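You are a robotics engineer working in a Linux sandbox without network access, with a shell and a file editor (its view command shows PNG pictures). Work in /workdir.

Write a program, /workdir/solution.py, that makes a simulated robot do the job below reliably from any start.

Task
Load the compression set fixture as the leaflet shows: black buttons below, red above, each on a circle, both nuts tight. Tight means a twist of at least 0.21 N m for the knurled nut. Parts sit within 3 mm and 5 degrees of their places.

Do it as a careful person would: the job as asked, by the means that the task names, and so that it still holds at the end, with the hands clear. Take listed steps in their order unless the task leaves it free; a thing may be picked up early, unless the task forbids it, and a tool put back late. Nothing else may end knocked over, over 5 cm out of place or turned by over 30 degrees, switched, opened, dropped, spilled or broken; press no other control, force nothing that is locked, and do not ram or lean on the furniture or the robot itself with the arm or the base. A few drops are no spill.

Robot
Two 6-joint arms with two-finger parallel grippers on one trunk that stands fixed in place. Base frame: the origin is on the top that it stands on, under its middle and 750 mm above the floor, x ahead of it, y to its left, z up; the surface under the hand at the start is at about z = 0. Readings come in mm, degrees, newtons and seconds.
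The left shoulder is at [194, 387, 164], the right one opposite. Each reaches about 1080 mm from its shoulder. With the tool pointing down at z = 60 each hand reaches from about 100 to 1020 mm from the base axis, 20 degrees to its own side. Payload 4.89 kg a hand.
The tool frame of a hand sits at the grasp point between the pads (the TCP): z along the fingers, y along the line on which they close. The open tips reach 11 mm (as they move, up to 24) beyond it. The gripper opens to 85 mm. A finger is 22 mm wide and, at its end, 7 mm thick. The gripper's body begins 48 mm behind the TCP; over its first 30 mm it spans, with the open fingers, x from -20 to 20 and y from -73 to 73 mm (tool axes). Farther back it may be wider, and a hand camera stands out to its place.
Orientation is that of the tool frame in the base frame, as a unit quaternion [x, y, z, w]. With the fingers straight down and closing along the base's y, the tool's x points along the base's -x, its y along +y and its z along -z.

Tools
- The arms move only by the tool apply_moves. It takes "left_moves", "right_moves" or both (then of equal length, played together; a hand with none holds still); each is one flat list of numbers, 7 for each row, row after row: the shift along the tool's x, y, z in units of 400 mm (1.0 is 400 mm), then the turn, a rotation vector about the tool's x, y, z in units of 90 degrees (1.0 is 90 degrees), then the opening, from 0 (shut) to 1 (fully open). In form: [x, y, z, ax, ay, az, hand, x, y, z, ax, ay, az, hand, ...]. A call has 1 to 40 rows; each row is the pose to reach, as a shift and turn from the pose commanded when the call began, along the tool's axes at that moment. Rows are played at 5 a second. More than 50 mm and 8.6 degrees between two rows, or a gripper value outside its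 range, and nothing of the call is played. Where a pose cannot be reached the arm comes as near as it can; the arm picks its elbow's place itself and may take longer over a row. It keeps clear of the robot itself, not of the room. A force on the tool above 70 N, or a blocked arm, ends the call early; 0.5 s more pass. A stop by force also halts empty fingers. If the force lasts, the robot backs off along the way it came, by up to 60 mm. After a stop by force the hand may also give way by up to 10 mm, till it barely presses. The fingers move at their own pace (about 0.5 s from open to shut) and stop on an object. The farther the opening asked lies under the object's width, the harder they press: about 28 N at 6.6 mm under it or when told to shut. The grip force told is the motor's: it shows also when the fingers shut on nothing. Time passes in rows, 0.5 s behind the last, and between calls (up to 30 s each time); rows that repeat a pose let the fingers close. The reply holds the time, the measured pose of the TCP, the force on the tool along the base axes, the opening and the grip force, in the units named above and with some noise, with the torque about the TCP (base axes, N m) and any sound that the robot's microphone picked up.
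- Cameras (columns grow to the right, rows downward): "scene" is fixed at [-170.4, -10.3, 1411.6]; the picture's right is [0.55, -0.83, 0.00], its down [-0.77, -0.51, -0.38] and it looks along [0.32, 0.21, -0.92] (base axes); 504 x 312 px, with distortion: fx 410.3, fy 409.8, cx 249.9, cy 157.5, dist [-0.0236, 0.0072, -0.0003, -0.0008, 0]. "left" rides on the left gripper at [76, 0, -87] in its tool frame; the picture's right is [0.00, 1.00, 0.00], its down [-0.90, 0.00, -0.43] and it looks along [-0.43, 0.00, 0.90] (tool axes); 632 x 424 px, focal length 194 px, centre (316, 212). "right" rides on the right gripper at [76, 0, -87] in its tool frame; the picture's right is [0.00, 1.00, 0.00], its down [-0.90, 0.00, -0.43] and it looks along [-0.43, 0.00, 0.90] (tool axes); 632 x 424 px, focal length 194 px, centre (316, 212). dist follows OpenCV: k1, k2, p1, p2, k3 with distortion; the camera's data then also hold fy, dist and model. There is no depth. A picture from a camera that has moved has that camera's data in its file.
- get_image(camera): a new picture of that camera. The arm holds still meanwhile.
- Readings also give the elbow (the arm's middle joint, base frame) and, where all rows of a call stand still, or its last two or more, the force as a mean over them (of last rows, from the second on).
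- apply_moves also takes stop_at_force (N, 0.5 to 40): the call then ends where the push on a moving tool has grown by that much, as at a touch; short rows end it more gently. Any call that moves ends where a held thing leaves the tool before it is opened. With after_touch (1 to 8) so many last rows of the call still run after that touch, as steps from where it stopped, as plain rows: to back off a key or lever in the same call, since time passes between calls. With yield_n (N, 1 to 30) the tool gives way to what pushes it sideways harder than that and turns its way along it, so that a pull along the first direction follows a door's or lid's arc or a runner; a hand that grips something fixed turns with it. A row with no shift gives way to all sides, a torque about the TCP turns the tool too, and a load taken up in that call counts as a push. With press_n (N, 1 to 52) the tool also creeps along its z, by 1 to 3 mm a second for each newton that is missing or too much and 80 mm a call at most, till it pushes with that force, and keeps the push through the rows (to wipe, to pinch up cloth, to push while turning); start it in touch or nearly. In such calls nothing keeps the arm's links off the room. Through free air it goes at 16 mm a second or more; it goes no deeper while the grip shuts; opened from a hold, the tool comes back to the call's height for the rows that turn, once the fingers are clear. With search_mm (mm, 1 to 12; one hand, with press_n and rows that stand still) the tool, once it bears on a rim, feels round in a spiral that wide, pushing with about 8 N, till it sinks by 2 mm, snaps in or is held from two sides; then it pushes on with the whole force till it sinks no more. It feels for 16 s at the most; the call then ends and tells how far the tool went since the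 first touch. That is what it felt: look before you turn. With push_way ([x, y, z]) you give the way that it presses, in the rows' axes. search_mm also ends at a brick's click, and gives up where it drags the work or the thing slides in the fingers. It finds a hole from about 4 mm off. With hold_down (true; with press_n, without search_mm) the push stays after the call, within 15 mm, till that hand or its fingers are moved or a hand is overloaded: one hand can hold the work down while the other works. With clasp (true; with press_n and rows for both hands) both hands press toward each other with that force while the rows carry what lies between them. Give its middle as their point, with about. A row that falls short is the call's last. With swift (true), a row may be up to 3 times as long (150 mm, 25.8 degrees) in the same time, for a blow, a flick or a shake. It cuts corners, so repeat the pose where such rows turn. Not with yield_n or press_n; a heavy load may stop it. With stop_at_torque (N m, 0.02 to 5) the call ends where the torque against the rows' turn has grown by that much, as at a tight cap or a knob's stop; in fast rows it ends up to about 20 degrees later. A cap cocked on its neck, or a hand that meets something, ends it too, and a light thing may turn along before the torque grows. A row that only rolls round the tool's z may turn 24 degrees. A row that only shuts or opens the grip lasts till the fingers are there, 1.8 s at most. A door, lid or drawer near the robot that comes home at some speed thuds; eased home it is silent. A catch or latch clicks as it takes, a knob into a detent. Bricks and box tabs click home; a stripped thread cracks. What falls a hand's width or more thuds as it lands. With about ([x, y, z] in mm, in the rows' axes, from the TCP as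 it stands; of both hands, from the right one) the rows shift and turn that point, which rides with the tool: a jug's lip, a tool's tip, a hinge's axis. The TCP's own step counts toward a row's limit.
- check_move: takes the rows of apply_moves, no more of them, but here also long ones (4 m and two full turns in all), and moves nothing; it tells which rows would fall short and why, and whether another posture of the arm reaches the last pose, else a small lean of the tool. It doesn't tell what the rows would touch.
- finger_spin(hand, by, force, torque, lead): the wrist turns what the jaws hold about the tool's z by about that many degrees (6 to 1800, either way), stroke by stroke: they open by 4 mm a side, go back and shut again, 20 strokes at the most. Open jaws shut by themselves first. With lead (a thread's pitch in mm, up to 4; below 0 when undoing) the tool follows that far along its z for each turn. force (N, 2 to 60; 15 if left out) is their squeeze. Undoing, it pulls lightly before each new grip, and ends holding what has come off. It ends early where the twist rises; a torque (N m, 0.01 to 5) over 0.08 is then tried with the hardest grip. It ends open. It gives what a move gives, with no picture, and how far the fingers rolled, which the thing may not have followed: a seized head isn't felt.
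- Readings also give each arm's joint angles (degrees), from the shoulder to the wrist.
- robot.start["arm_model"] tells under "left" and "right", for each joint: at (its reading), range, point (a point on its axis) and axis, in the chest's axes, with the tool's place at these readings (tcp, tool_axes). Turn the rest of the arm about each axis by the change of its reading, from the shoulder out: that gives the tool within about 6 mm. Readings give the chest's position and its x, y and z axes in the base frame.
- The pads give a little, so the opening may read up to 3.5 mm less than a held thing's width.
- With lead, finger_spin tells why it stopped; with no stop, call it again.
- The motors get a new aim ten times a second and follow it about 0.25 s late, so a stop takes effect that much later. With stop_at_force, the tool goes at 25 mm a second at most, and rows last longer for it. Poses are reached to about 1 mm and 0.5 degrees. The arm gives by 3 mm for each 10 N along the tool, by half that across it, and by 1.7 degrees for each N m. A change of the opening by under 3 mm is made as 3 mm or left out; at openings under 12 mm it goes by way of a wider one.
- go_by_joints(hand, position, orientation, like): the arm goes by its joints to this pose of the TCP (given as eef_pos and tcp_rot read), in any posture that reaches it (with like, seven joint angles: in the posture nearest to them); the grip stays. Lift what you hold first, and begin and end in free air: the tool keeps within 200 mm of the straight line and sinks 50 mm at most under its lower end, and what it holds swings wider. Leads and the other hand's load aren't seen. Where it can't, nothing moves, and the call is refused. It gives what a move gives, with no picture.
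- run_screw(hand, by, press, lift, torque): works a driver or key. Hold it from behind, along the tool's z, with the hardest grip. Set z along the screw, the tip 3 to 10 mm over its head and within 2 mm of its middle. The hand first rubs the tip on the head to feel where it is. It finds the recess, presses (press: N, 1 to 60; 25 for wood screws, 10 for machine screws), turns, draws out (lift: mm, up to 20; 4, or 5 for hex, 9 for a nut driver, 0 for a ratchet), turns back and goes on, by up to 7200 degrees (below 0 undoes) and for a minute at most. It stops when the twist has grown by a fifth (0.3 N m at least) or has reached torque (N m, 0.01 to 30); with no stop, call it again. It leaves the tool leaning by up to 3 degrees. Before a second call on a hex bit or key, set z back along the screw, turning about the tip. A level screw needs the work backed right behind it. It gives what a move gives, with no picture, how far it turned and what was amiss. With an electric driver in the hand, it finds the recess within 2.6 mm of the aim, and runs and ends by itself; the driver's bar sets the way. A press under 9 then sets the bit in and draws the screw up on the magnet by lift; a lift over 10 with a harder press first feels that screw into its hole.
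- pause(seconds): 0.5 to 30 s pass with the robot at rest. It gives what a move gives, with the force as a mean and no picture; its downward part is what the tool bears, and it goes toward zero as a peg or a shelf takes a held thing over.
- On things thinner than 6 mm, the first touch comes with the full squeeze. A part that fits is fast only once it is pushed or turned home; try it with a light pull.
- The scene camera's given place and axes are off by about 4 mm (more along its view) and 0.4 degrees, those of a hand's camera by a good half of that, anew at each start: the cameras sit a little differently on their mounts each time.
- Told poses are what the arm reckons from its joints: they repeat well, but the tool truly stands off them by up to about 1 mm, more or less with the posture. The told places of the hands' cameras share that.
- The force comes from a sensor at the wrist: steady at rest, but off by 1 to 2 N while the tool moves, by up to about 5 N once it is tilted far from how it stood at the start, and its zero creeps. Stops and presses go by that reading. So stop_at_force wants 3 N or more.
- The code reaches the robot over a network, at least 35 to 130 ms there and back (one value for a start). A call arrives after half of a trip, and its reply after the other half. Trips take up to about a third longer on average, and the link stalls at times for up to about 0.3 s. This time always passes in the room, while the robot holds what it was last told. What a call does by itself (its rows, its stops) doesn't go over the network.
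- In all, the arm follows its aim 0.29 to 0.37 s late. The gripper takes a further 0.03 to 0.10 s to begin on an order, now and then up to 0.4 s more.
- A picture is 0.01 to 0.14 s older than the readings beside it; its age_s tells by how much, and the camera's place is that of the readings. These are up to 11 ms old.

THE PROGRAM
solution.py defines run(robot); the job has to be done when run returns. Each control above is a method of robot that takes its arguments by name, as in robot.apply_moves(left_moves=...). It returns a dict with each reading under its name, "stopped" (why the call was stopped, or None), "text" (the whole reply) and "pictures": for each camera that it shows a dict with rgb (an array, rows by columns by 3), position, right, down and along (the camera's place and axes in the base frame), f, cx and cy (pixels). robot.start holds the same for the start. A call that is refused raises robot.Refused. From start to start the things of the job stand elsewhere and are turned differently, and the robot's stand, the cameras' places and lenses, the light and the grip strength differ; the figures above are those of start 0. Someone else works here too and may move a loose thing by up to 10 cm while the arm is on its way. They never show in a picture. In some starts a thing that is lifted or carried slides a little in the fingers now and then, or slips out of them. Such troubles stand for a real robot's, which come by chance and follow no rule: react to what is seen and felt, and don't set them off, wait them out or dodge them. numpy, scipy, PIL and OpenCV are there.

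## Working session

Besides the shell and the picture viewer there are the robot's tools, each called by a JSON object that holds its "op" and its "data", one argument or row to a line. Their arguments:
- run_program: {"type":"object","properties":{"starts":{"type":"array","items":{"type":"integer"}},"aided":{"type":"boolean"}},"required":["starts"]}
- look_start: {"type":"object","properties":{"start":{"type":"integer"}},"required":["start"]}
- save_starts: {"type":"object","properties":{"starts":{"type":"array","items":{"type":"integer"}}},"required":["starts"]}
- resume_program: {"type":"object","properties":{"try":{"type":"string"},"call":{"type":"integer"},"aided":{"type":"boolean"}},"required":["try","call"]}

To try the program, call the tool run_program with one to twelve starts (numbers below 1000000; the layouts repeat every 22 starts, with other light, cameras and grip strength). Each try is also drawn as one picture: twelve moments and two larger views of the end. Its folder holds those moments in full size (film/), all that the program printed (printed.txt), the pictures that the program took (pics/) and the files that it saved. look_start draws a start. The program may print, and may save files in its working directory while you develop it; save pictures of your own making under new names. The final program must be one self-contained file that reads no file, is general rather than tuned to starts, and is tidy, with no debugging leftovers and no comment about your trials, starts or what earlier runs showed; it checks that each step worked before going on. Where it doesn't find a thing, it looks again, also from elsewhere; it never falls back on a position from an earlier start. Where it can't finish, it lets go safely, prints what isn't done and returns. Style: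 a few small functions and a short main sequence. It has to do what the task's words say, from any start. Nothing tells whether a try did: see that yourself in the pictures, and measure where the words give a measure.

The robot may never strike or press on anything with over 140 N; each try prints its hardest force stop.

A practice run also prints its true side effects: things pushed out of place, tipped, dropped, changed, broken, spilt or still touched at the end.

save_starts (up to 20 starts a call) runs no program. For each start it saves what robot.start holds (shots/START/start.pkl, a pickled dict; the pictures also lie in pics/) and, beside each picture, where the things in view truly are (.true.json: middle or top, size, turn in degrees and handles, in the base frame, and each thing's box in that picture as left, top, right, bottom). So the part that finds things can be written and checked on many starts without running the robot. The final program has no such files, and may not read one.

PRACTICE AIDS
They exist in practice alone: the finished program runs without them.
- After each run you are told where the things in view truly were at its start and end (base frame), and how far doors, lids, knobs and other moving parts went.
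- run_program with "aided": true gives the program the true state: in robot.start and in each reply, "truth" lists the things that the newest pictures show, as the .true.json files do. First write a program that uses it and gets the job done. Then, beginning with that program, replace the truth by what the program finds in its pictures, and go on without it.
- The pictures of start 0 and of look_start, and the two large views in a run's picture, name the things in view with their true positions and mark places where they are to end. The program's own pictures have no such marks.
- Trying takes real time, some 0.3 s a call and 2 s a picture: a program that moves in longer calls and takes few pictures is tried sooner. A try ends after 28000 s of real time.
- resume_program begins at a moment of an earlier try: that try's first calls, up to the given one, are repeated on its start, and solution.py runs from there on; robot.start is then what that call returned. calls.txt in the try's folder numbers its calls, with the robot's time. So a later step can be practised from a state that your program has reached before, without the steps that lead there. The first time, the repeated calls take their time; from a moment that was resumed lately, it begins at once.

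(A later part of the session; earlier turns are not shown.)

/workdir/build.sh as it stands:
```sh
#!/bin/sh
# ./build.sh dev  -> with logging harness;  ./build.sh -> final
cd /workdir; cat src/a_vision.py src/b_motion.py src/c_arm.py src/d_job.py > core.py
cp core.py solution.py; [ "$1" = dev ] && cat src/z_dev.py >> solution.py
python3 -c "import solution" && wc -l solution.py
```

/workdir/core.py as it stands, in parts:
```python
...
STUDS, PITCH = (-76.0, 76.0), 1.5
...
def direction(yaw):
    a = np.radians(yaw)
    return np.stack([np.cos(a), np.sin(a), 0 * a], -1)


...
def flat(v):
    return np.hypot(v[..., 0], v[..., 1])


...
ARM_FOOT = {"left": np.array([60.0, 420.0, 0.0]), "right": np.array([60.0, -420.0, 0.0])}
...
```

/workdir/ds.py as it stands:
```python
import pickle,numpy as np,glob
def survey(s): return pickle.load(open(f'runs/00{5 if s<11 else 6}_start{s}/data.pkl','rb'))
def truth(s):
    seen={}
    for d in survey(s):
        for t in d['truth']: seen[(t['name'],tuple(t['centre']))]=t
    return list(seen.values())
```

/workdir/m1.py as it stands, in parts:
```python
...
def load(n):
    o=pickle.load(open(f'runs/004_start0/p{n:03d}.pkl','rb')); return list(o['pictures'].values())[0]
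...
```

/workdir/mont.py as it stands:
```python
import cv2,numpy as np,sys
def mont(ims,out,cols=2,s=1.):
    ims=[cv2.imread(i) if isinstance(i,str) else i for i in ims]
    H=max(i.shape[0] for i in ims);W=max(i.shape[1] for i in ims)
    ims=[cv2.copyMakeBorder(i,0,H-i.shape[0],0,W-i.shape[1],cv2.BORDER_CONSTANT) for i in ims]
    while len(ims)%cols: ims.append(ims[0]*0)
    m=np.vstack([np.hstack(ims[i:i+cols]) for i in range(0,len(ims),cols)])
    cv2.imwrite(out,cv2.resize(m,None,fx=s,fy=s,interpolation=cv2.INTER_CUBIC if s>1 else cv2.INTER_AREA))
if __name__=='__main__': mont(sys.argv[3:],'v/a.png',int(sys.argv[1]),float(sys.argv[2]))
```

```bash
cd /workdir; sed -n 330,600p src/d_job.py; cat src/z_dev.py; cat sm.py; cat t13.py
```

```text
# ---------------------------------------------------------------- placing

SLIDE = 12.0  # how far down a part may have slid in the fingers
PECKS = np.vstack([np.zeros((3, 3)), 1.2 * direction(np.arange(0, 360, 60)), 2.4 * direction(np.arange(0, 360, 40))])
BUTTONS = ("black", "red")


def pose_for(arm, seat, pose):
    """The pose near the given one that stands the held part on the seat."""
    yaw = bearing((tool_axes(pose) @ arm.held_axes)[:, 0])
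    yaw += wrap(seat.yaw - yaw, 180) if seat.kind == "platen" else 0
    axes = turn(yaw * UP) @ arm.held_axes.T
    return pose_of(arm.hand, seat.foot - axes @ arm.held_foot, axes)


def pecks(arm, pose):
    """Lowers the held part on a stud's end again and again, round about the pose; yields how far it sank."""
    height = SLIDE
    for offset in PECKS:
        arm.go(shifted(pose, offset + height * UP))
        for _ in range(2):
            if not arm.go(shifted(pose, offset - 6 * UP), step=1, stop_at_force=6):
                break
        sunk = pose[2] - arm.pose[2]
        height = max(-sunk, 0) + 3
        yield sunk


def lower(arm, pose):
    """Lowers the held part till it rests on something, at about the pose."""
    arm.go(shifted(pose, SLIDE * UP), step=4, stop_at_force=8)
    for _ in range(3):
        if not arm.go(shifted(pose, -4 * UP), step=1.5, stop_at_force=5):
            raise Trouble(f"a {arm.held.kind} found nothing to rest on")
        if arm.pose[2] < pose[2] + 1.5:
            return
    if arm.pose[2] > pose[2] + SLIDE + 3:
        raise Trouble(f"a {arm.held.kind} does not go down")


def set_down(arm, pose):
    arm.go(shifted(pose, (SLIDE + 10) * UP))
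    lower(arm, pose)


def thread_on(arm, seat, pose):
    """Feels the held ring or platen on to the studs and lowers it."""
    if not any(sunk > 3.5 for sunk in pecks(arm, shifted(pose, (HEIGHT["stud"] - seat.foot[2]) * UP))):
        raise Trouble(f"a {seat.kind} does not go on its stud")
    lower(arm, np.r_[arm.pose[:2], pose[2:]])


def stroke_angle(place, arm, nut, pose):
    """How far the hand can turn the nut in one stroke from the pose."""
    room = room_to_turn(stances(place, arm, nut, lean_of(pose)), pose)
    for angle in range(room, SHORTEST_STROKE - 1, -15):
        path = screwing(pose, nut.foot, angle)
        if all(map(arm.can_follow, with_margin([*path, backed_off(path[-1], LOOK_DISTANCE)]))):
            return angle
    raise Trouble("there is no room to turn a nut")


def start_nut(place, arm, seat, pose):
    """Turns the held nut on its stud under light pressure, till it holds against a pull."""
    angle = stroke_angle(place, arm, seat, pose)
    for _ in pecks(arm, shifted(pose, (HEIGHT["stud"] - seat.foot[2]) * UP)):
        arm.play(screwing(arm.pose, arm.foot_of_held(), angle), press_n=4, push_way=(-UP @ arm.axes).tolist())
        if arm.go(shifted(arm.pose, 8 * UP), step=1, stop_at_force=9):
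            return
    raise Trouble("a nut does not take its thread")


def withdraw(arm):
    arm.release()
    arm.go(backed_off(arm.pose, np.clip(170 - arm.pose[2], 0, LOOK_DISTANCE)))


def hover_at_seat(place, arm, step, lean):
    seat = place.seat(step)
    poses = [pose_for(arm, seat, pose) for _, pose in seat_stances(place, arm, seat, lean)]
    pose = hover(place, arm, poses, rise=SLIDE + (10 if seat.kind in BUTTONS else HEIGHT["stud"] - seat.foot[2]))
    if pose is None:
        place.tries[arm, lean] += 5
        raise Trouble(f"the seat of a {seat.kind} cannot be reached")
    return pose


def inspect(place, arm, steps):
    """Looks at the fixture anew; those of the steps' buttons that it does not see on their circles are missing."""
    buttons, fixture_seen = dict.fromkeys(steps), False
    for view in views_of(place, arm, place.deck().top):
        fixture_seen = see_fixture(place, view) or fixture_seen
        buttons = {step: seen or fit_round(view, step[0], place.seat(step).foot) for step, seen in buttons.items()}
        if fixture_seen and all(buttons.values()):
            break
    for step, seen in buttons.items():
        if not seen or flat(seen.foot - place.seat(step).foot) > 2:
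            place.loaded.remove(step)
            raise Trouble(f"a {step[0]} button is off its circle")


def deliver(place, step, arm, lean):
    """Puts the held part on its seat, as the fixture now stands, and checks that it sits there."""
    kind = step[0]
    hover_at_seat(place, arm, step, lean)
    any(see_fixture(place, view) for view in islice(views_of(place, arm, place.deck().top), 3 if kind == "platen" else 7))
    pose, seat = hover_at_seat(place, arm, step, lean), place.seat(step)
    if kind in BUTTONS:
        set_down(arm, pose)
    elif kind == "nut":
        start_nut(place, arm, seat, pose)
    else:
        see_held_platen(arm)
        thread_on(arm, seat, pose_for(arm, seat, pose))
    withdraw(arm)
    place.loaded.append(step)
    inspect(place, arm, [step for step in place.loaded if step[0] == kind and kind in BUTTONS])


def free_spots(place, kind):
    """Places on the table, between the arms, with room for a part and the fingers; score is that room."""
    cells = TABLE[::5, ::5].reshape(-1, 3)
    cells = cells[(flat(cells - ARM_FOOT["left"]) > 275) & (flat(cells - ARM_FOOT["right"]) < 880)
                  & (abs(cells[:, 0] - 290) < 140) & (cells[:, 1] > -40)]
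    for yaw in range(0, 180, 15) if kind == "platen" else [0]:
        spine = np.linspace(-1, 1, 9)[:, None, None] * direction(yaw) * (LENGTH.get(kind, WIDTH[kind]) - WIDTH[kind] / 2) / 2
        rooms = place.distance(cells + spine + UP, place.obstacles()).min(0) - WIDTH[kind] / 2
        yield from (Thing(kind, cell, yaw, room) for cell, room in zip(cells, rooms) if room > 12)


def set_aside(place, arm):
    """Puts the held part where the other arm reaches it too, or else back where it was."""
    part, lean = arm.held, lean_of(arm.pose)
    tips_clear = part.kind != "platen" or arm.held_foot[2] > fingertip(arm.gap)
    spots = sorted(free_spots(place, part.kind), key=lambda spot: flat(spot.foot - arm.pose[:3]) / 20 - min(spot.score, 45))
    shared = (spot for spot in spots[:80] if tips_clear and stances(place, place.other(arm), spot, UPRIGHT)
              and stances(place, arm, spot, lean))
    for spot in chain(islice(shared, 8), [part]):
        poses = [pose_for(arm, spot, pose) for _, pose in stances(place, arm, spot, lean)[:3]]
        pose = hover(place, arm, poses, rise=SLIDE + 10)
        if pose is not None:
            see_held_platen(arm)
            set_down(arm, pose_for(arm, spot, pose))
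            withdraw(arm)
            place.parts.append(spot)
            return
    raise Trouble(f"there is no free spot for a {part.kind}")


def regroup(place):
    """After a step that failed: lifts the hand clear, empties it and takes a fresh look."""
    arm = place.working_arm()
    if arm.held and not arm.go(shifted(arm.pose, max(125 - arm.pose[2], 0) * UP), step=5, stop_at_force=25):
        set_aside(place, arm)
    else:
        withdraw(arm)
    notice(place, arm.look())


def persist(place, work, *arguments):
    """Does a piece of work, beginning it anew after a mishap or to change the grip."""
    place.tries.clear()
    for tries_left in reversed(range(8)):
        try:
            return work(place, *arguments)
        except Trouble:
            if not tries_left:
                raise
        try:
            regroup(place)
        except Trouble:
            regroup(place)


def load_next(place):
    step = place.missing()[0]
    deliver(place, step, *fetch(place, step))


# ---------------------------------------------------------------- tightening

SNUG, TIGHT = 0.2, 0.3  # twists in N m: where a nut meets the platen, and what it is tightened to


def hover_at_nut(place, nut):
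    plans = [(ways, arm) for arm in place.arms for lean in LEANS if (ways := seat_stances(place, arm, nut, lean))]
    for ways, arm in sorted(plans, key=lambda plan: plan[0][0][0]):
        arm.opening = WIDTH["nut"] + JAW_PLAY
        pose = hover(place, arm, [pose for _, pose in ways[:8]])
        if pose is not None:
            place.tries[arm, lean_of(pose)] += 1
            return arm, pose
    raise Trouble("a nut cannot be reached")


def nip_up(arm, nut, angle, at_rest):
    """Turns the nut on in small steps, reading the twist after each; tells whether it came tight."""
    arm.set_jaws(WIDTH["nut"] - SQUEEZE)
    for step in screwing(arm.pose, nut.foot, angle, 2)[1:16]:
        arm.go(step)
        if arm.twist - at_rest > TIGHT:
            return True
    return False


def spin(place, nut, tight):
    """Gives a nut up to three turns, or tries one that was tight; tells whether it is tight, and how far it turned."""
    arm, pose = hover_at_nut(place, nut)
    nut.foot = (fit_round(arm.look(), "nut", nut.foot) or nut).foot
    pose = grasp_pose(nut, pose[3], lean_of(pose), tips=5)
    angle, turned = stroke_angle(place, arm, nut, pose), 0
    reach_down(arm, pose)
    at_rest = arm.twist
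    for _ in range(1100 // angle):
        by = angle
        if tight or arm.stroke(screwing(pose, nut.foot, angle), SNUG):
            tight = nip_up(arm, nut, angle - pose[3] + arm.pose[3], at_rest)
            by = pose[3] - arm.pose[3]
            arm.release()
            arm.play(screwing(arm.pose, nut.foot, -by))
        sink = PITCH * by / 360 * UP
        pose, nut.foot, turned = shifted(pose, -sink), nut.foot - sink, turned + by
        if tight:
            break
    withdraw(arm)
    return tight, turned


def tighten(place):
    """Works the two nuts by turns, so that the platens stay level, till both are tight and neither turns any more."""
    tight, settled = {place.seat(step): False for step in STACK[:-3:-1]}, 0
    for nut in list(tight) * 8:
        tight[nut], turned = persist(place, spin, nut, tight[nut])
        settled = tight[nut] * (settled + 1 if turned < 10 else 1)
        if settled == 3:
            return
    raise Trouble("the nuts do not come tight")


# ---------------------------------------------------------------- the job

def stand_back(place):
    """Sets down whatever is still held and takes the hands away."""
    arm = place.working_arm()
    if arm.held:
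        arm.go(np.r_[arm.pose[:2], 15, arm.pose[3:]], step=3, stop_at_force=6)
    withdraw(arm)
    park(place, arm)


def run(robot):
    place = Workplace(robot)
    try:
        survey(place)
        for arm in reversed(place.arms):
            calibrate(place, arm)
        while place.missing():
            persist(place, load_next)
        tighten(place)
    except (Trouble, robot.Refused) as trouble:
        print(f"Not finished, with {len(place.loaded)} of {len(STACK)} parts on the fixture: {trouble}.")
    with suppress(Trouble, robot.Refused):
        stand_back(place)


# ================= development harness (not part of the final program) =================
import pickle as _pk, time as _tm, traceback as _tb, functools as _ft
np.set_printoptions(suppress=True, precision=2, linewidth=220)
TRACED = 'survey calibrate adjust_camera fetch deliver thread_on start_nut stroke_angle inspect hover park set_aside look_closely search regroup see_fixture see_held_platen lower spin nip_up stand_back'.split()
_L = []; _P = []; _depth = [0]
def _say(*a):
    _L.append('  ' * _depth[0] + ' '.join(str(x) for x in a))
def _fmt(x):
    if isinstance(x, Thing): return f"{x.kind}{x.foot.round(2)}y{x.yaw:.1f}"
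    if isinstance(x, Arm): return x.hand
    if isinstance(x, (Workplace, View)): return ''
    if isinstance(x, np.ndarray): return str(x.round(2)) if x.size <= 9 else f'arr{x.shape}'
    if isinstance(x, (list, tuple)): return '(' + ','.join(_fmt(y) for y in x) + ')' if len(x) < 5 else f'list{len(x)}'
    if isinstance(x, float): return f'{x:.2f}'
    return str(x)
_stack = []
def _trace(name):
    if name not in globals(): return
    f = globals()[name]
    @_ft.wraps(f)
    def g(*a, **k):
        n = len(_L); _say('>', name, *[_fmt(x) for x in a]); _depth[0] += 1; _stack.append((name, [_pk.loads(_pk.dumps(x.__dict__)) if isinstance(x, Thing) else x if isinstance(x,(tuple,str,np.ndarray)) else None for x in a]))
        try: r = f(*a, **k)
        except Trouble as e:
            if not getattr(e,'told',0): _say('!! TROUBLE', e); e.told = 1
            raise
        finally: _depth[0] -= 1; _stack.pop()
        if name == 'see_fixture' and r: r0 = r; r = a[0].base
        if name == 'see_held_platen' and a[0].held.kind == 'platen': _say('held', a[0].held_foot, Rotation.from_matrix(a[0].axes @ a[0].held_axes).as_euler('ZYX', degrees=True))
        if len(_L) == n + 1:
            if name == 'park': _L.pop()
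            else: _L[-1] += ' -> ' + _fmt(r)
        else: _say('<', name, _fmt(r))
        return bool(r) if name == 'see_fixture' else r
    globals()[name] = g
for _n in TRACED: _trace(_n)
class _Spy:
    def __init__(s, r): s.r = r; s.start = r.start; s.Refused = r.Refused; s.n = 0; s.t = r.start['time']; s.place = None; s.last = dict(r.start)
    def __getattr__(s, name):
        def call(**k):
            s.n += 1
            try: o = getattr(s.r, name)(**k)
            except s.Refused as e:
                _say(f'#{s.n}', name, 'REFUSED', e); raise
            if name == 'finger_spin' and not hasattr(_Spy, 'k'): _Spy.k = 1; _say([(a, b) for a, b in o.items() if not a.startswith(('left', 'right', 'text', 'pictures', 'truth','chest'))])
            h = k.get('hand') or k.get('camera') or ('left' if 'left_moves' in k else 'right')
            opt = {a: b for a, b in k.items() if not a.endswith('_moves')}
            if name == 'get_image':
                arm = [a for a in s.place.arms if a.hand == h][0]; p = dict(o['pictures'][h]); p['rgb'] = cv2.imencode('.png', p['rgb'])[1]
                _P.append(dict(n=s.n, hand=h, pic=p, truth=o.get('truth'), pose=arm.pose, gap=arm.gap, mount=arm.mount, stack=list(_stack), loaded=len(s.place.loaded),
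                               held=arm.held and (arm.held.kind, arm.held_foot, arm.held_axes), base=s.place.base and dict(s.place.base.__dict__)))
                _say(f'#{s.n} pic', len(_P) - 1, *([(t['centre'], t['yaw']) for t in o.get('truth') or [] if 'nut' in t['name'] or 'base' in t['name']] if len(s.place.loaded) > 12 else []))
            elif name == 'check_move':
                if 'short' in o['text']: _say(f'#{s.n} check', o['text'][:20], o['text'][o['text'].find('(row'):][:90])
            else:
                s.t = o['time']; e = Rotation.from_matrix(Rotation.from_quat(o[h + '_tcp_rot']).as_matrix() @ DOWN).as_euler('ZYX', degrees=True)
                _say(f'#{s.n} t{s.t:.0f}', name if name != 'apply_moves' else f"{h[0]}{len(k[h + '_moves']) // 7}", opt or '', o[h + '_eef_pos'], e.round(1), 'F', o[h + '_contact_force'], 'T', o[h + '_ft_torque'], 'w', o[h + '_opening'], o[h + '_grip_force'], 
                     *[l.replace('; the commanded pose is now the measured one','').replace('the force on the tool changed by as much as was asked','force') for l in o['text'].split('\n') if not l.startswith(('time', 'left_', 'right_', 'chest', 'left j', 'right j')) and l.strip()])
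            return o
        return call
_run = run; _init = Workplace.__init__
def run(robot):
    spy = _Spy(robot); t0 = _tm.time()
    def init(self, r): _init(self, r); spy.place = self
    Workplace.__init__ = init
    try: _run(spy)
    except Exception: _say(_tb.format_exc()); print(_tb.format_exc()[-600:])
    finally:
        print(f'loaded {len(spy.place.loaded)} sim {spy.t:.0f}s calls {spy.n} pics {len(_P)} real {_tm.time() - t0:.0f}s')
        open('log.txt', 'w').write('\n'.join(_L) + '\n'); _pk.dump(_P, open('pics.pkl', 'wb'))
import sys,re,glob
# one line per event of note
for d in sorted(glob.glob(f'runs/{sys.argv[1]}*'),key=lambda d:int(d.split('start')[1])):
    L=open(d+'/log.txt').read().split('\n'); cur=''; ev=[]; pk=[]; sp=[]; n=0
    for i,l in enumerate(L):
        s=l.strip()
        if s.startswith('> load'): cur=s[8:].replace('.00','')
        if s.startswith('!! TROUBLE'): ev.append(f'   {cur} L{i+1} {s[11:]}')
        elif any(k in s for k in('> search','REFUSED','passed its limit','blocked','sound','Traceback','left the tool','fell short','Error')): ev.append(f'   {cur} L{i+1} {s[:24]}..{s[-80:] if len(s)>60 else s[24:]}')
        if s.startswith('> put'): n=0; onstud='on_stud' in s; kind=s.split()[3][0]
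        if "'stop_at_force': 6" in s: n+=1
        if s.startswith('< put') and n: pk.append(f'{kind}{n}')
        m=re.search(r'fingers rolled: (\S+)',s)
        if m and s[0]=='#': sp.append(m[1][:-2]+('T' if 'torque asked' in s else '?' if 'stopped' in s else ''))
    print('==',d[5:],'pushes',*pk,'| spins',*sp,'| checks failed',sum(' check ' in l for l in L), '| lost fixture',sum('see_fixture' in l and 'False' in l for l in L))
    last=None;c=0
    for e in ev[:25]: print(e)
# offline planning table per layout
from t12 import *
PL=pickle.load(open('places.pkl','rb'))
for s in map(int,sys.argv[1:] or range(22)):
    place=Workplace(R()); place.base,place.parts,place.furniture,place.clutter=PL[s]
    for a in place.arms: a.parked=False
    out=[];t=time.time()
    for step in STACK:
        best=[]
        for arm in place.arms:
            onward={lean:seat_stances(place,arm,place.seat(step),lean) for lean in LEANS}
            for part in place.loose(step[0]):
                for lean in LEANS:
                    w=stances(place,arm,part,lean)
                    if w: best.append((w[0][0]+(onward[lean][0][0] if onward[lean] else 40),arm.hand[0],lean[0],bool(onward[lean]),part))
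        if not best: out.append(step[0]+':NONE')
        else:
            b=min(best,key=lambda x:x[0]); place.parts.remove(b[4]); out.append(f"{b[1]}{b[2] or ''}{'' if b[3] else 'RELAY'}:{b[0]:.0f}")
        place.loaded.append(step)
    sp=[min([(round(w[0][0]),a.hand[0]+str(l[0]),room_to_turn(stances(place,a,n,l),w[0][1])) for a in place.arms for l in LEANS for w in [seat_stances(place,a,n,l)] if w] or [None]) for at in STUDS for n in [place.seat(("nut",at,58))]]
    print(s,' '.join(out),sp,f'{time.time()-t:.0f}s')
```

```bash
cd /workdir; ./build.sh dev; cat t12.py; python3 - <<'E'
import pickle,numpy as np
from core import *
PL=pickle.load(open('places.pkl','rb'))
for s in range(22):
    base,parts,furn,cl=PL[s]
    print(s,'base',base.foot[:2].round(),round(base.yaw),[(p.foot[:2].round().tolist(),round(p.yaw),int(flat(p.foot-ARM_FOOT['left']))) for p in parts if p.kind=='platen'], 'min rL small',sorted([(int(flat(p.foot-ARM_FOOT['left'])),p.kind) for p in parts if p.kind!='platen'])[:2], 'studs rL',[int(flat(base.foot+a*direction(base.yaw)-ARM_FOOT['left'])) for a in STUDS])
E
cat t18.py | head -40; ls shots/8/pics
```

```text
1218 solution.py
# offline: survey on stored pictures + planning per layout
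import core,time,sys,pickle
from core import *
from ds import *
np.set_printoptions(suppress=True,precision=1,linewidth=200)
class R:
    start={f'{h}_{k}':v for h,p in(('left',[282,761,304]),('right',[470,59,279])) for k,v in(('eef_pos',p),('tcp_rot',[0,1,0,0]),('opening',85),('ft_torque',[0,0,0]))}
def build(s):
    place=Workplace(R()); V=[View(d['pic'],np.array(d['pos'],float),85,np.zeros(6)) for d in survey_(s)]
    core.views_of_table=lambda p,c: V if c==(0,0,0,0) else print('   extra round') or []
    core.survey(place); return place
import ds; survey_=ds.survey
if __name__=='__main__':
  out={}
  for s in range(22):
    t=time.time(); place=build(s); T=truth(s)
    err=[min(flat(p.foot-x['centre']) for x in T) for p in place.parts+[place.base]]
    print(s,f'{time.time()-t:.1f}s',{k:len(place.loose(k)) for k in('ring','black','red','nut','platen')},'maxerr',round(max(err),1),'platen z',[round(p.foot[2],1) for p in place.loose('platen')],'base yaw',round(place.base.yaw))
    out[s]=(place.base,place.parts,place.furniture,place.clutter)
  pickle.dump(out,open('places.pkl','wb'))
0 base [289. 244.] 90 [([301.0, 462.0], -73, 244), ([393.0, 490.0], 107, 340)] min rL small [(163, 'black'), (178, 'nut')] studs rL [340, 250]
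1 base [212. 368.] -71 [([305.0, 612.0], -86, 311), ([209.0, 604.0], -86, 237)] min rL small [(206, 'red'), (258, 'ring')] studs rL [128, 215]
2 base [291. 246.] -90 [([332.0, 506.0], -104, 285), ([426.0, 483.0], 76, 371)] min rL small [(141, 'nut'), (202, 'red')] studs rL [251, 339]
3 base [292. 347.] -90 [([317.0, 606.0], 111, 317), ([406.0, 640.0], 111, 410)] min rL small [(118, 'red'), (129, 'nut')] studs rL [231, 275]
4 base [287. 344.] -90 [([283.0, 622.0], -95, 300), ([187.0, 630.0], -95, 245)] min rL small [(115, 'black'), (233, 'red')] studs rL [226, 272]
5 base [335. 340.] -91 [([228.0, 620.0], -90, 261), ([324.0, 621.0], -90, 331)] min rL small [(144, 'ring'), (171, 'black')] studs rL [276, 314]
6 base [309. 326.] -35 [([216.0, 639.0], -102, 268), ([310.0, 620.0], -102, 319)] min rL small [(163, 'red'), (213, 'black')] studs rL [193, 340]
7 base [307. 402.] -155 [([256.0, 638.0], -96, 292), ([351.0, 629.0], 84, 358)] min rL small [(107, 'red'), (272, 'nut')] studs rL [316, 185]
8 base [135. 192.] -167 [([297.0, 435.0], 98, 237), ([202.0, 422.0], -82, 142)] min rL small [(337, 'black'), (338, 'ring')] studs rL [259, 245]
9 base [293. 196.] 93 [([279.0, 461.0], -60, 223), ([363.0, 509.0], -60, 315)] min rL small [(138, 'nut'), (227, 'ring')] studs rL [381, 273]
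10 base [290. 247.] 90 [([320.0, 481.0], -57, 266), ([401.0, 533.0], -57, 359)] min rL small [(149, 'red'), (185, 'ring')] studs rL [338, 249]
11 base [250. 276.] 11 [([253.0, 602.0], -76, 265), ([346.0, 626.0], 104, 352)] min rL small [(179, 'black'), (213, 'nut')] studs rL [195, 294]
12 base [152.  71.] -92 [([260.0, 563.0], 57, 245), ([340.0, 510.0], -123, 294)] min rL small [(147, 'red'), (204, 'nut')] studs rL [288, 434]
13 base [295. 372.] 105 [([223.0, 624.0], -92, 261), ([319.0, 621.0], -92, 327)] min rL small [(146, 'black'), (232, 'black')] studs rL [282, 216]
14 base [292. 345.] 90 [([281.0, 638.0], 54, 310), ([359.0, 581.0], -126, 339)] min rL small [(145, 'black'), (161, 'ring')] studs rL [277, 232]
15 base [244. 205.] 96 [([247.0, 612.0], -116, 267), ([333.0, 569.0], -116, 311)] min rL small [(135, 'red'), (340, 'red')] studs rL [348, 224]
16 base [287. 241.] -90 [([304.0, 508.0], -78, 259), ([398.0, 528.0], -78, 354)] min rL small [(137, 'ring'), (240, 'red')] studs rL [249, 341]
17 base [306. 357.] 84 [([250.0, 648.0], -124, 296), ([330.0, 594.0], -124, 321)] min rL small [(134, 'nut'), (203, 'black')] studs rL [276, 253]
18 base [290. 345.] 90 [([272.0, 565.0], -93, 257), ([368.0, 561.0], 87, 338)] min rL small [(122, 'ring'), (157, 'nut')] studs rL [275, 230]
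19 base [289. 343.] 90 [([289.0, 642.0], 71, 319), ([380.0, 611.0], 71, 372)] min rL small [(111, 'ring'), (121, 'black')] studs rL [275, 229]
20 base [290. 345.] -90 [([263.0, 569.0], -74, 251), ([356.0, 595.0], -74, 343)] min rL small [(123, 'nut'), (123, 'ring')] studs rL [229, 274]
21 base [291. 243.] -90 [([330.0, 508.0], -91, 284), ([427.0, 507.0], 89, 376)] min rL small [(136, 'nut'), (148, 'black')] studs rL [252, 342]
from core import *
import pickle,collections
O=pickle.load(open('runs/016_start8/probes.pkl','rb')); F=ARM_FOOT['left']
T=collections.defaultdict(dict)
for hand,kind,b,z,yaw,pitch,roll,row,why,short in O:
    if row==4:
        r=80+short; p=unwound(hand,grasp_pose(Thing(kind,F+r*direction(b)+z*UP),yaw,(pitch,roll)))[None]
        links,_,_,slack=posture(hand,p); h=carried(p,hand_spheres(WIDTH[kind]+JAW_PLAY)); t=np.min(distance_to_trunk(h[...,:3])-h[...,3])
        u=np.min(np.linalg.norm(h[0,:,None,:3]-links[0,None,:7,:3],axis=2)-h[0,:,None,3])-98
        s=f'{r:4.0f}({min(t,u,slack[0]):3.0f})'
    else: s=f'   row{row}  ' if row else '   all   '
    T[hand,kind,yaw,roll][pitch]=s
for k,v in T.items(): print(f'{k[0][0]} {k[1]:6} yaw{k[2]:4} roll{k[3]:3}',*[v.get(p,'    -    ') for p in (-48,-36,-24,-12,0,12,24,36,48)])
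000_left.json
000_left.png
000_left.true.json
000_right.json
000_right.png
000_right.true.json
000_scene.json
000_scene.png
000_scene.true.json
```

```bash
cd /workdir; python3 - <<'E'
import json
for c in ('scene','left','right'):
    for t in json.load(open(f'shots/8/pics/000_{c}.true.json')) if isinstance(json.load(open(f'shots/8/pics/000_{c}.true.json')),list) else json.load(open(f'shots/8/pics/000_{c}.true.json')).get('things',[]):
        if 'plat' in t['name'] or 'rest' in t['name'] or 'base' in t['name']: print(c,{k:v for k,v in t.items() if k!='box'})
E
python3 t18.py | grep platen; cat rp.py; cat ds.py; python3 - <<'E'
import ds,cv2,numpy as np
S=ds.survey(8)
ims=[d['pic']['rgb'] for d in S]
print([d['pos'] for d in S])
cv2.imwrite('v/a.png',cv2.resize(np.hstack([ims[5],ims[4]])[...,::-1] if 0 else np.vstack([np.hstack(ims[0:2]),np.hstack(ims[2:4]),np.hstack(ims[4:6]),np.hstack(ims[6:8])])[...,::-1],None,fx=1,fy=1))
E
```

```text
scene {'name': 'fixture base', 'centre': [138.0, 194.0, 34.0], 'size': [200.0, 80.0, 68.0], 'yaw': 13.0, 'tilt': 0, 'foot_top_z': [0.0, 68.0]}
scene {'name': 'platen', 'centre': [205.0, 420.0, 18.0], 'size': [188.0, 50.0, 8.0], 'yaw': -82.0, 'tilt': 0, 'foot_top_z': [14.0, 22.0]}
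scene {'name': 'platen', 'centre': [300.0, 433.0, 18.0], 'size': [188.0, 50.0, 8.0], 'yaw': -82.0, 'tilt': 0, 'foot_top_z': [14.0, 22.0]}
left {'name': 'fixture base', 'centre': [138.0, 194.0, 34.0], 'size': [200.0, 80.0, 68.0], 'yaw': 13.0, 'tilt': 0, 'foot_top_z': [0.0, 68.0]}
left {'name': 'platen', 'centre': [205.0, 420.0, 18.0], 'size': [188.0, 50.0, 8.0], 'yaw': -82.0, 'tilt': 0, 'foot_top_z': [14.0, 22.0]}
left {'name': 'platen', 'centre': [300.0, 433.0, 18.0], 'size': [188.0, 50.0, 8.0], 'yaw': -82.0, 'tilt': 0, 'foot_top_z': [14.0, 22.0]}
right {'name': 'fixture base', 'centre': [138.0, 194.0, 34.0], 'size': [200.0, 80.0, 68.0], 'yaw': 13.0, 'tilt': 0, 'foot_top_z': [0.0, 68.0]}
right {'name': 'platen', 'centre': [205.0, 420.0, 18.0], 'size': [188.0, 50.0, 8.0], 'yaw': -82.0, 'tilt': 0, 'foot_top_z': [14.0, 22.0]}
right {'name': 'platen', 'centre': [300.0, 433.0, 18.0], 'size': [188.0, 50.0, 8.0], 'yaw': -82.0, 'tilt': 0, 'foot_top_z': [14.0, 22.0]}
r platen yaw -82 roll  0     -         -         -        row2      row3    169( -2)  163( -3)  157( -1)  155(  1)
r platen yaw -82 roll-12     -         -         -         -      155(  2)  153(  3)  152(  4)  149(  3)  146(  4)
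r platen yaw -82 roll 12     -         -         -        row2      row2      row3      row3      row3    170( -1)
r platen yaw  98 roll  0  155(  1)  157( -1)  163( -3)  169( -2)    row3      row2       -         -         -    
r platen yaw  98 roll-12  170( -1)    row3      row3      row3      row2      row2       -         -         -    
r platen yaw  98 roll 12  146(  4)  149(  3)  152(  4)  153(  3)  155(  2)     -         -         -         -    
l platen yaw -82 roll-12    row1      row1      row2      row2       -         -      157( -9)  150(  4)  146(  4)
l platen yaw -82 roll  0    row1       -         -         -         -         -         -         -      157( -8)
l platen yaw  98 roll 12  146(  4)  150(  4)  157( -9)     -         -        row2      row2      row2      row2  
l platen yaw  98 roll  0  157( -8)     -         -         -         -         -         -         -        row2  
import pickle,cv2,sys,glob,numpy as np
from mont import mont
def pics(run):
    d=glob.glob(f'runs/*{run}*' if 'start' not in run else f'runs/{run}')[0]
    P=pickle.load(open(d+'/pics.pkl','rb'))
    for p in P: p['pic']['rgb']=cv2.imdecode(p['pic']['rgb'],1)
    return P
if __name__=='__main__':
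    # rp.py RUN crop|full cols scale idx...
    P=pics(sys.argv[1]); ims=[]
    for i in map(int,sys.argv[5:]):
        im=P[i]['pic']['rgb'][...,::-1]
        im=(im[140:320,216:416] if sys.argv[2]=='crop' else im).copy()
        cv2.putText(im,str(i),(3,12),0,0.4,(0,0,255)); ims.append(im)
    mont(ims,'v/a.png',int(sys.argv[3]),float(sys.argv[4]))
def recal(run):
    """pictures of a run with mount/base redone by the present code; p['view'], p['B']"""
    import core
    P=pics(run); M={};B={}
    for h in('left','right'):
        C=[p for p in P if p['hand']==h and 'calibrate' in [n for n,_ in p['stack']]]
        r=C and core.adjust_camera([core.View(p['pic'],p['pose'][:3],p['gap'],np.zeros(6)) for p in C],core.Thing(**C[0]['base']))
        M[h],B[h]=r if r else (np.zeros(6),None)
    for p in P:
        p['mount']=M[p['hand']]; p['B']=B[p['hand']]; p['names']=[n for n,_ in p['stack']]
    return P
def view(p):
    import core
    return core.View(p['pic'],p['pose'][:3],p['gap'],p['mount'])
import pickle,numpy as np,glob
def survey(s): return pickle.load(open(f'runs/00{5 if s<11 else 6}_start{s}/data.pkl','rb'))
def truth(s):
    seen={}
    for d in survey(s):
        for t in d['truth']: seen[(t['name'],tuple(t['centre']))]=t
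    return list(seen.values())
[[340.3, 450.7, 219.7], [329.9, 620.5, 220.4], [170.0, 660.2, 219.9], [530.1, 80.5, 329.7], [349.8, 20.2, 220.0], [190.5, 60.2, 220.0], [200.0, 239.7, 220.1], [350.0, 290.5, 220.1]]
```

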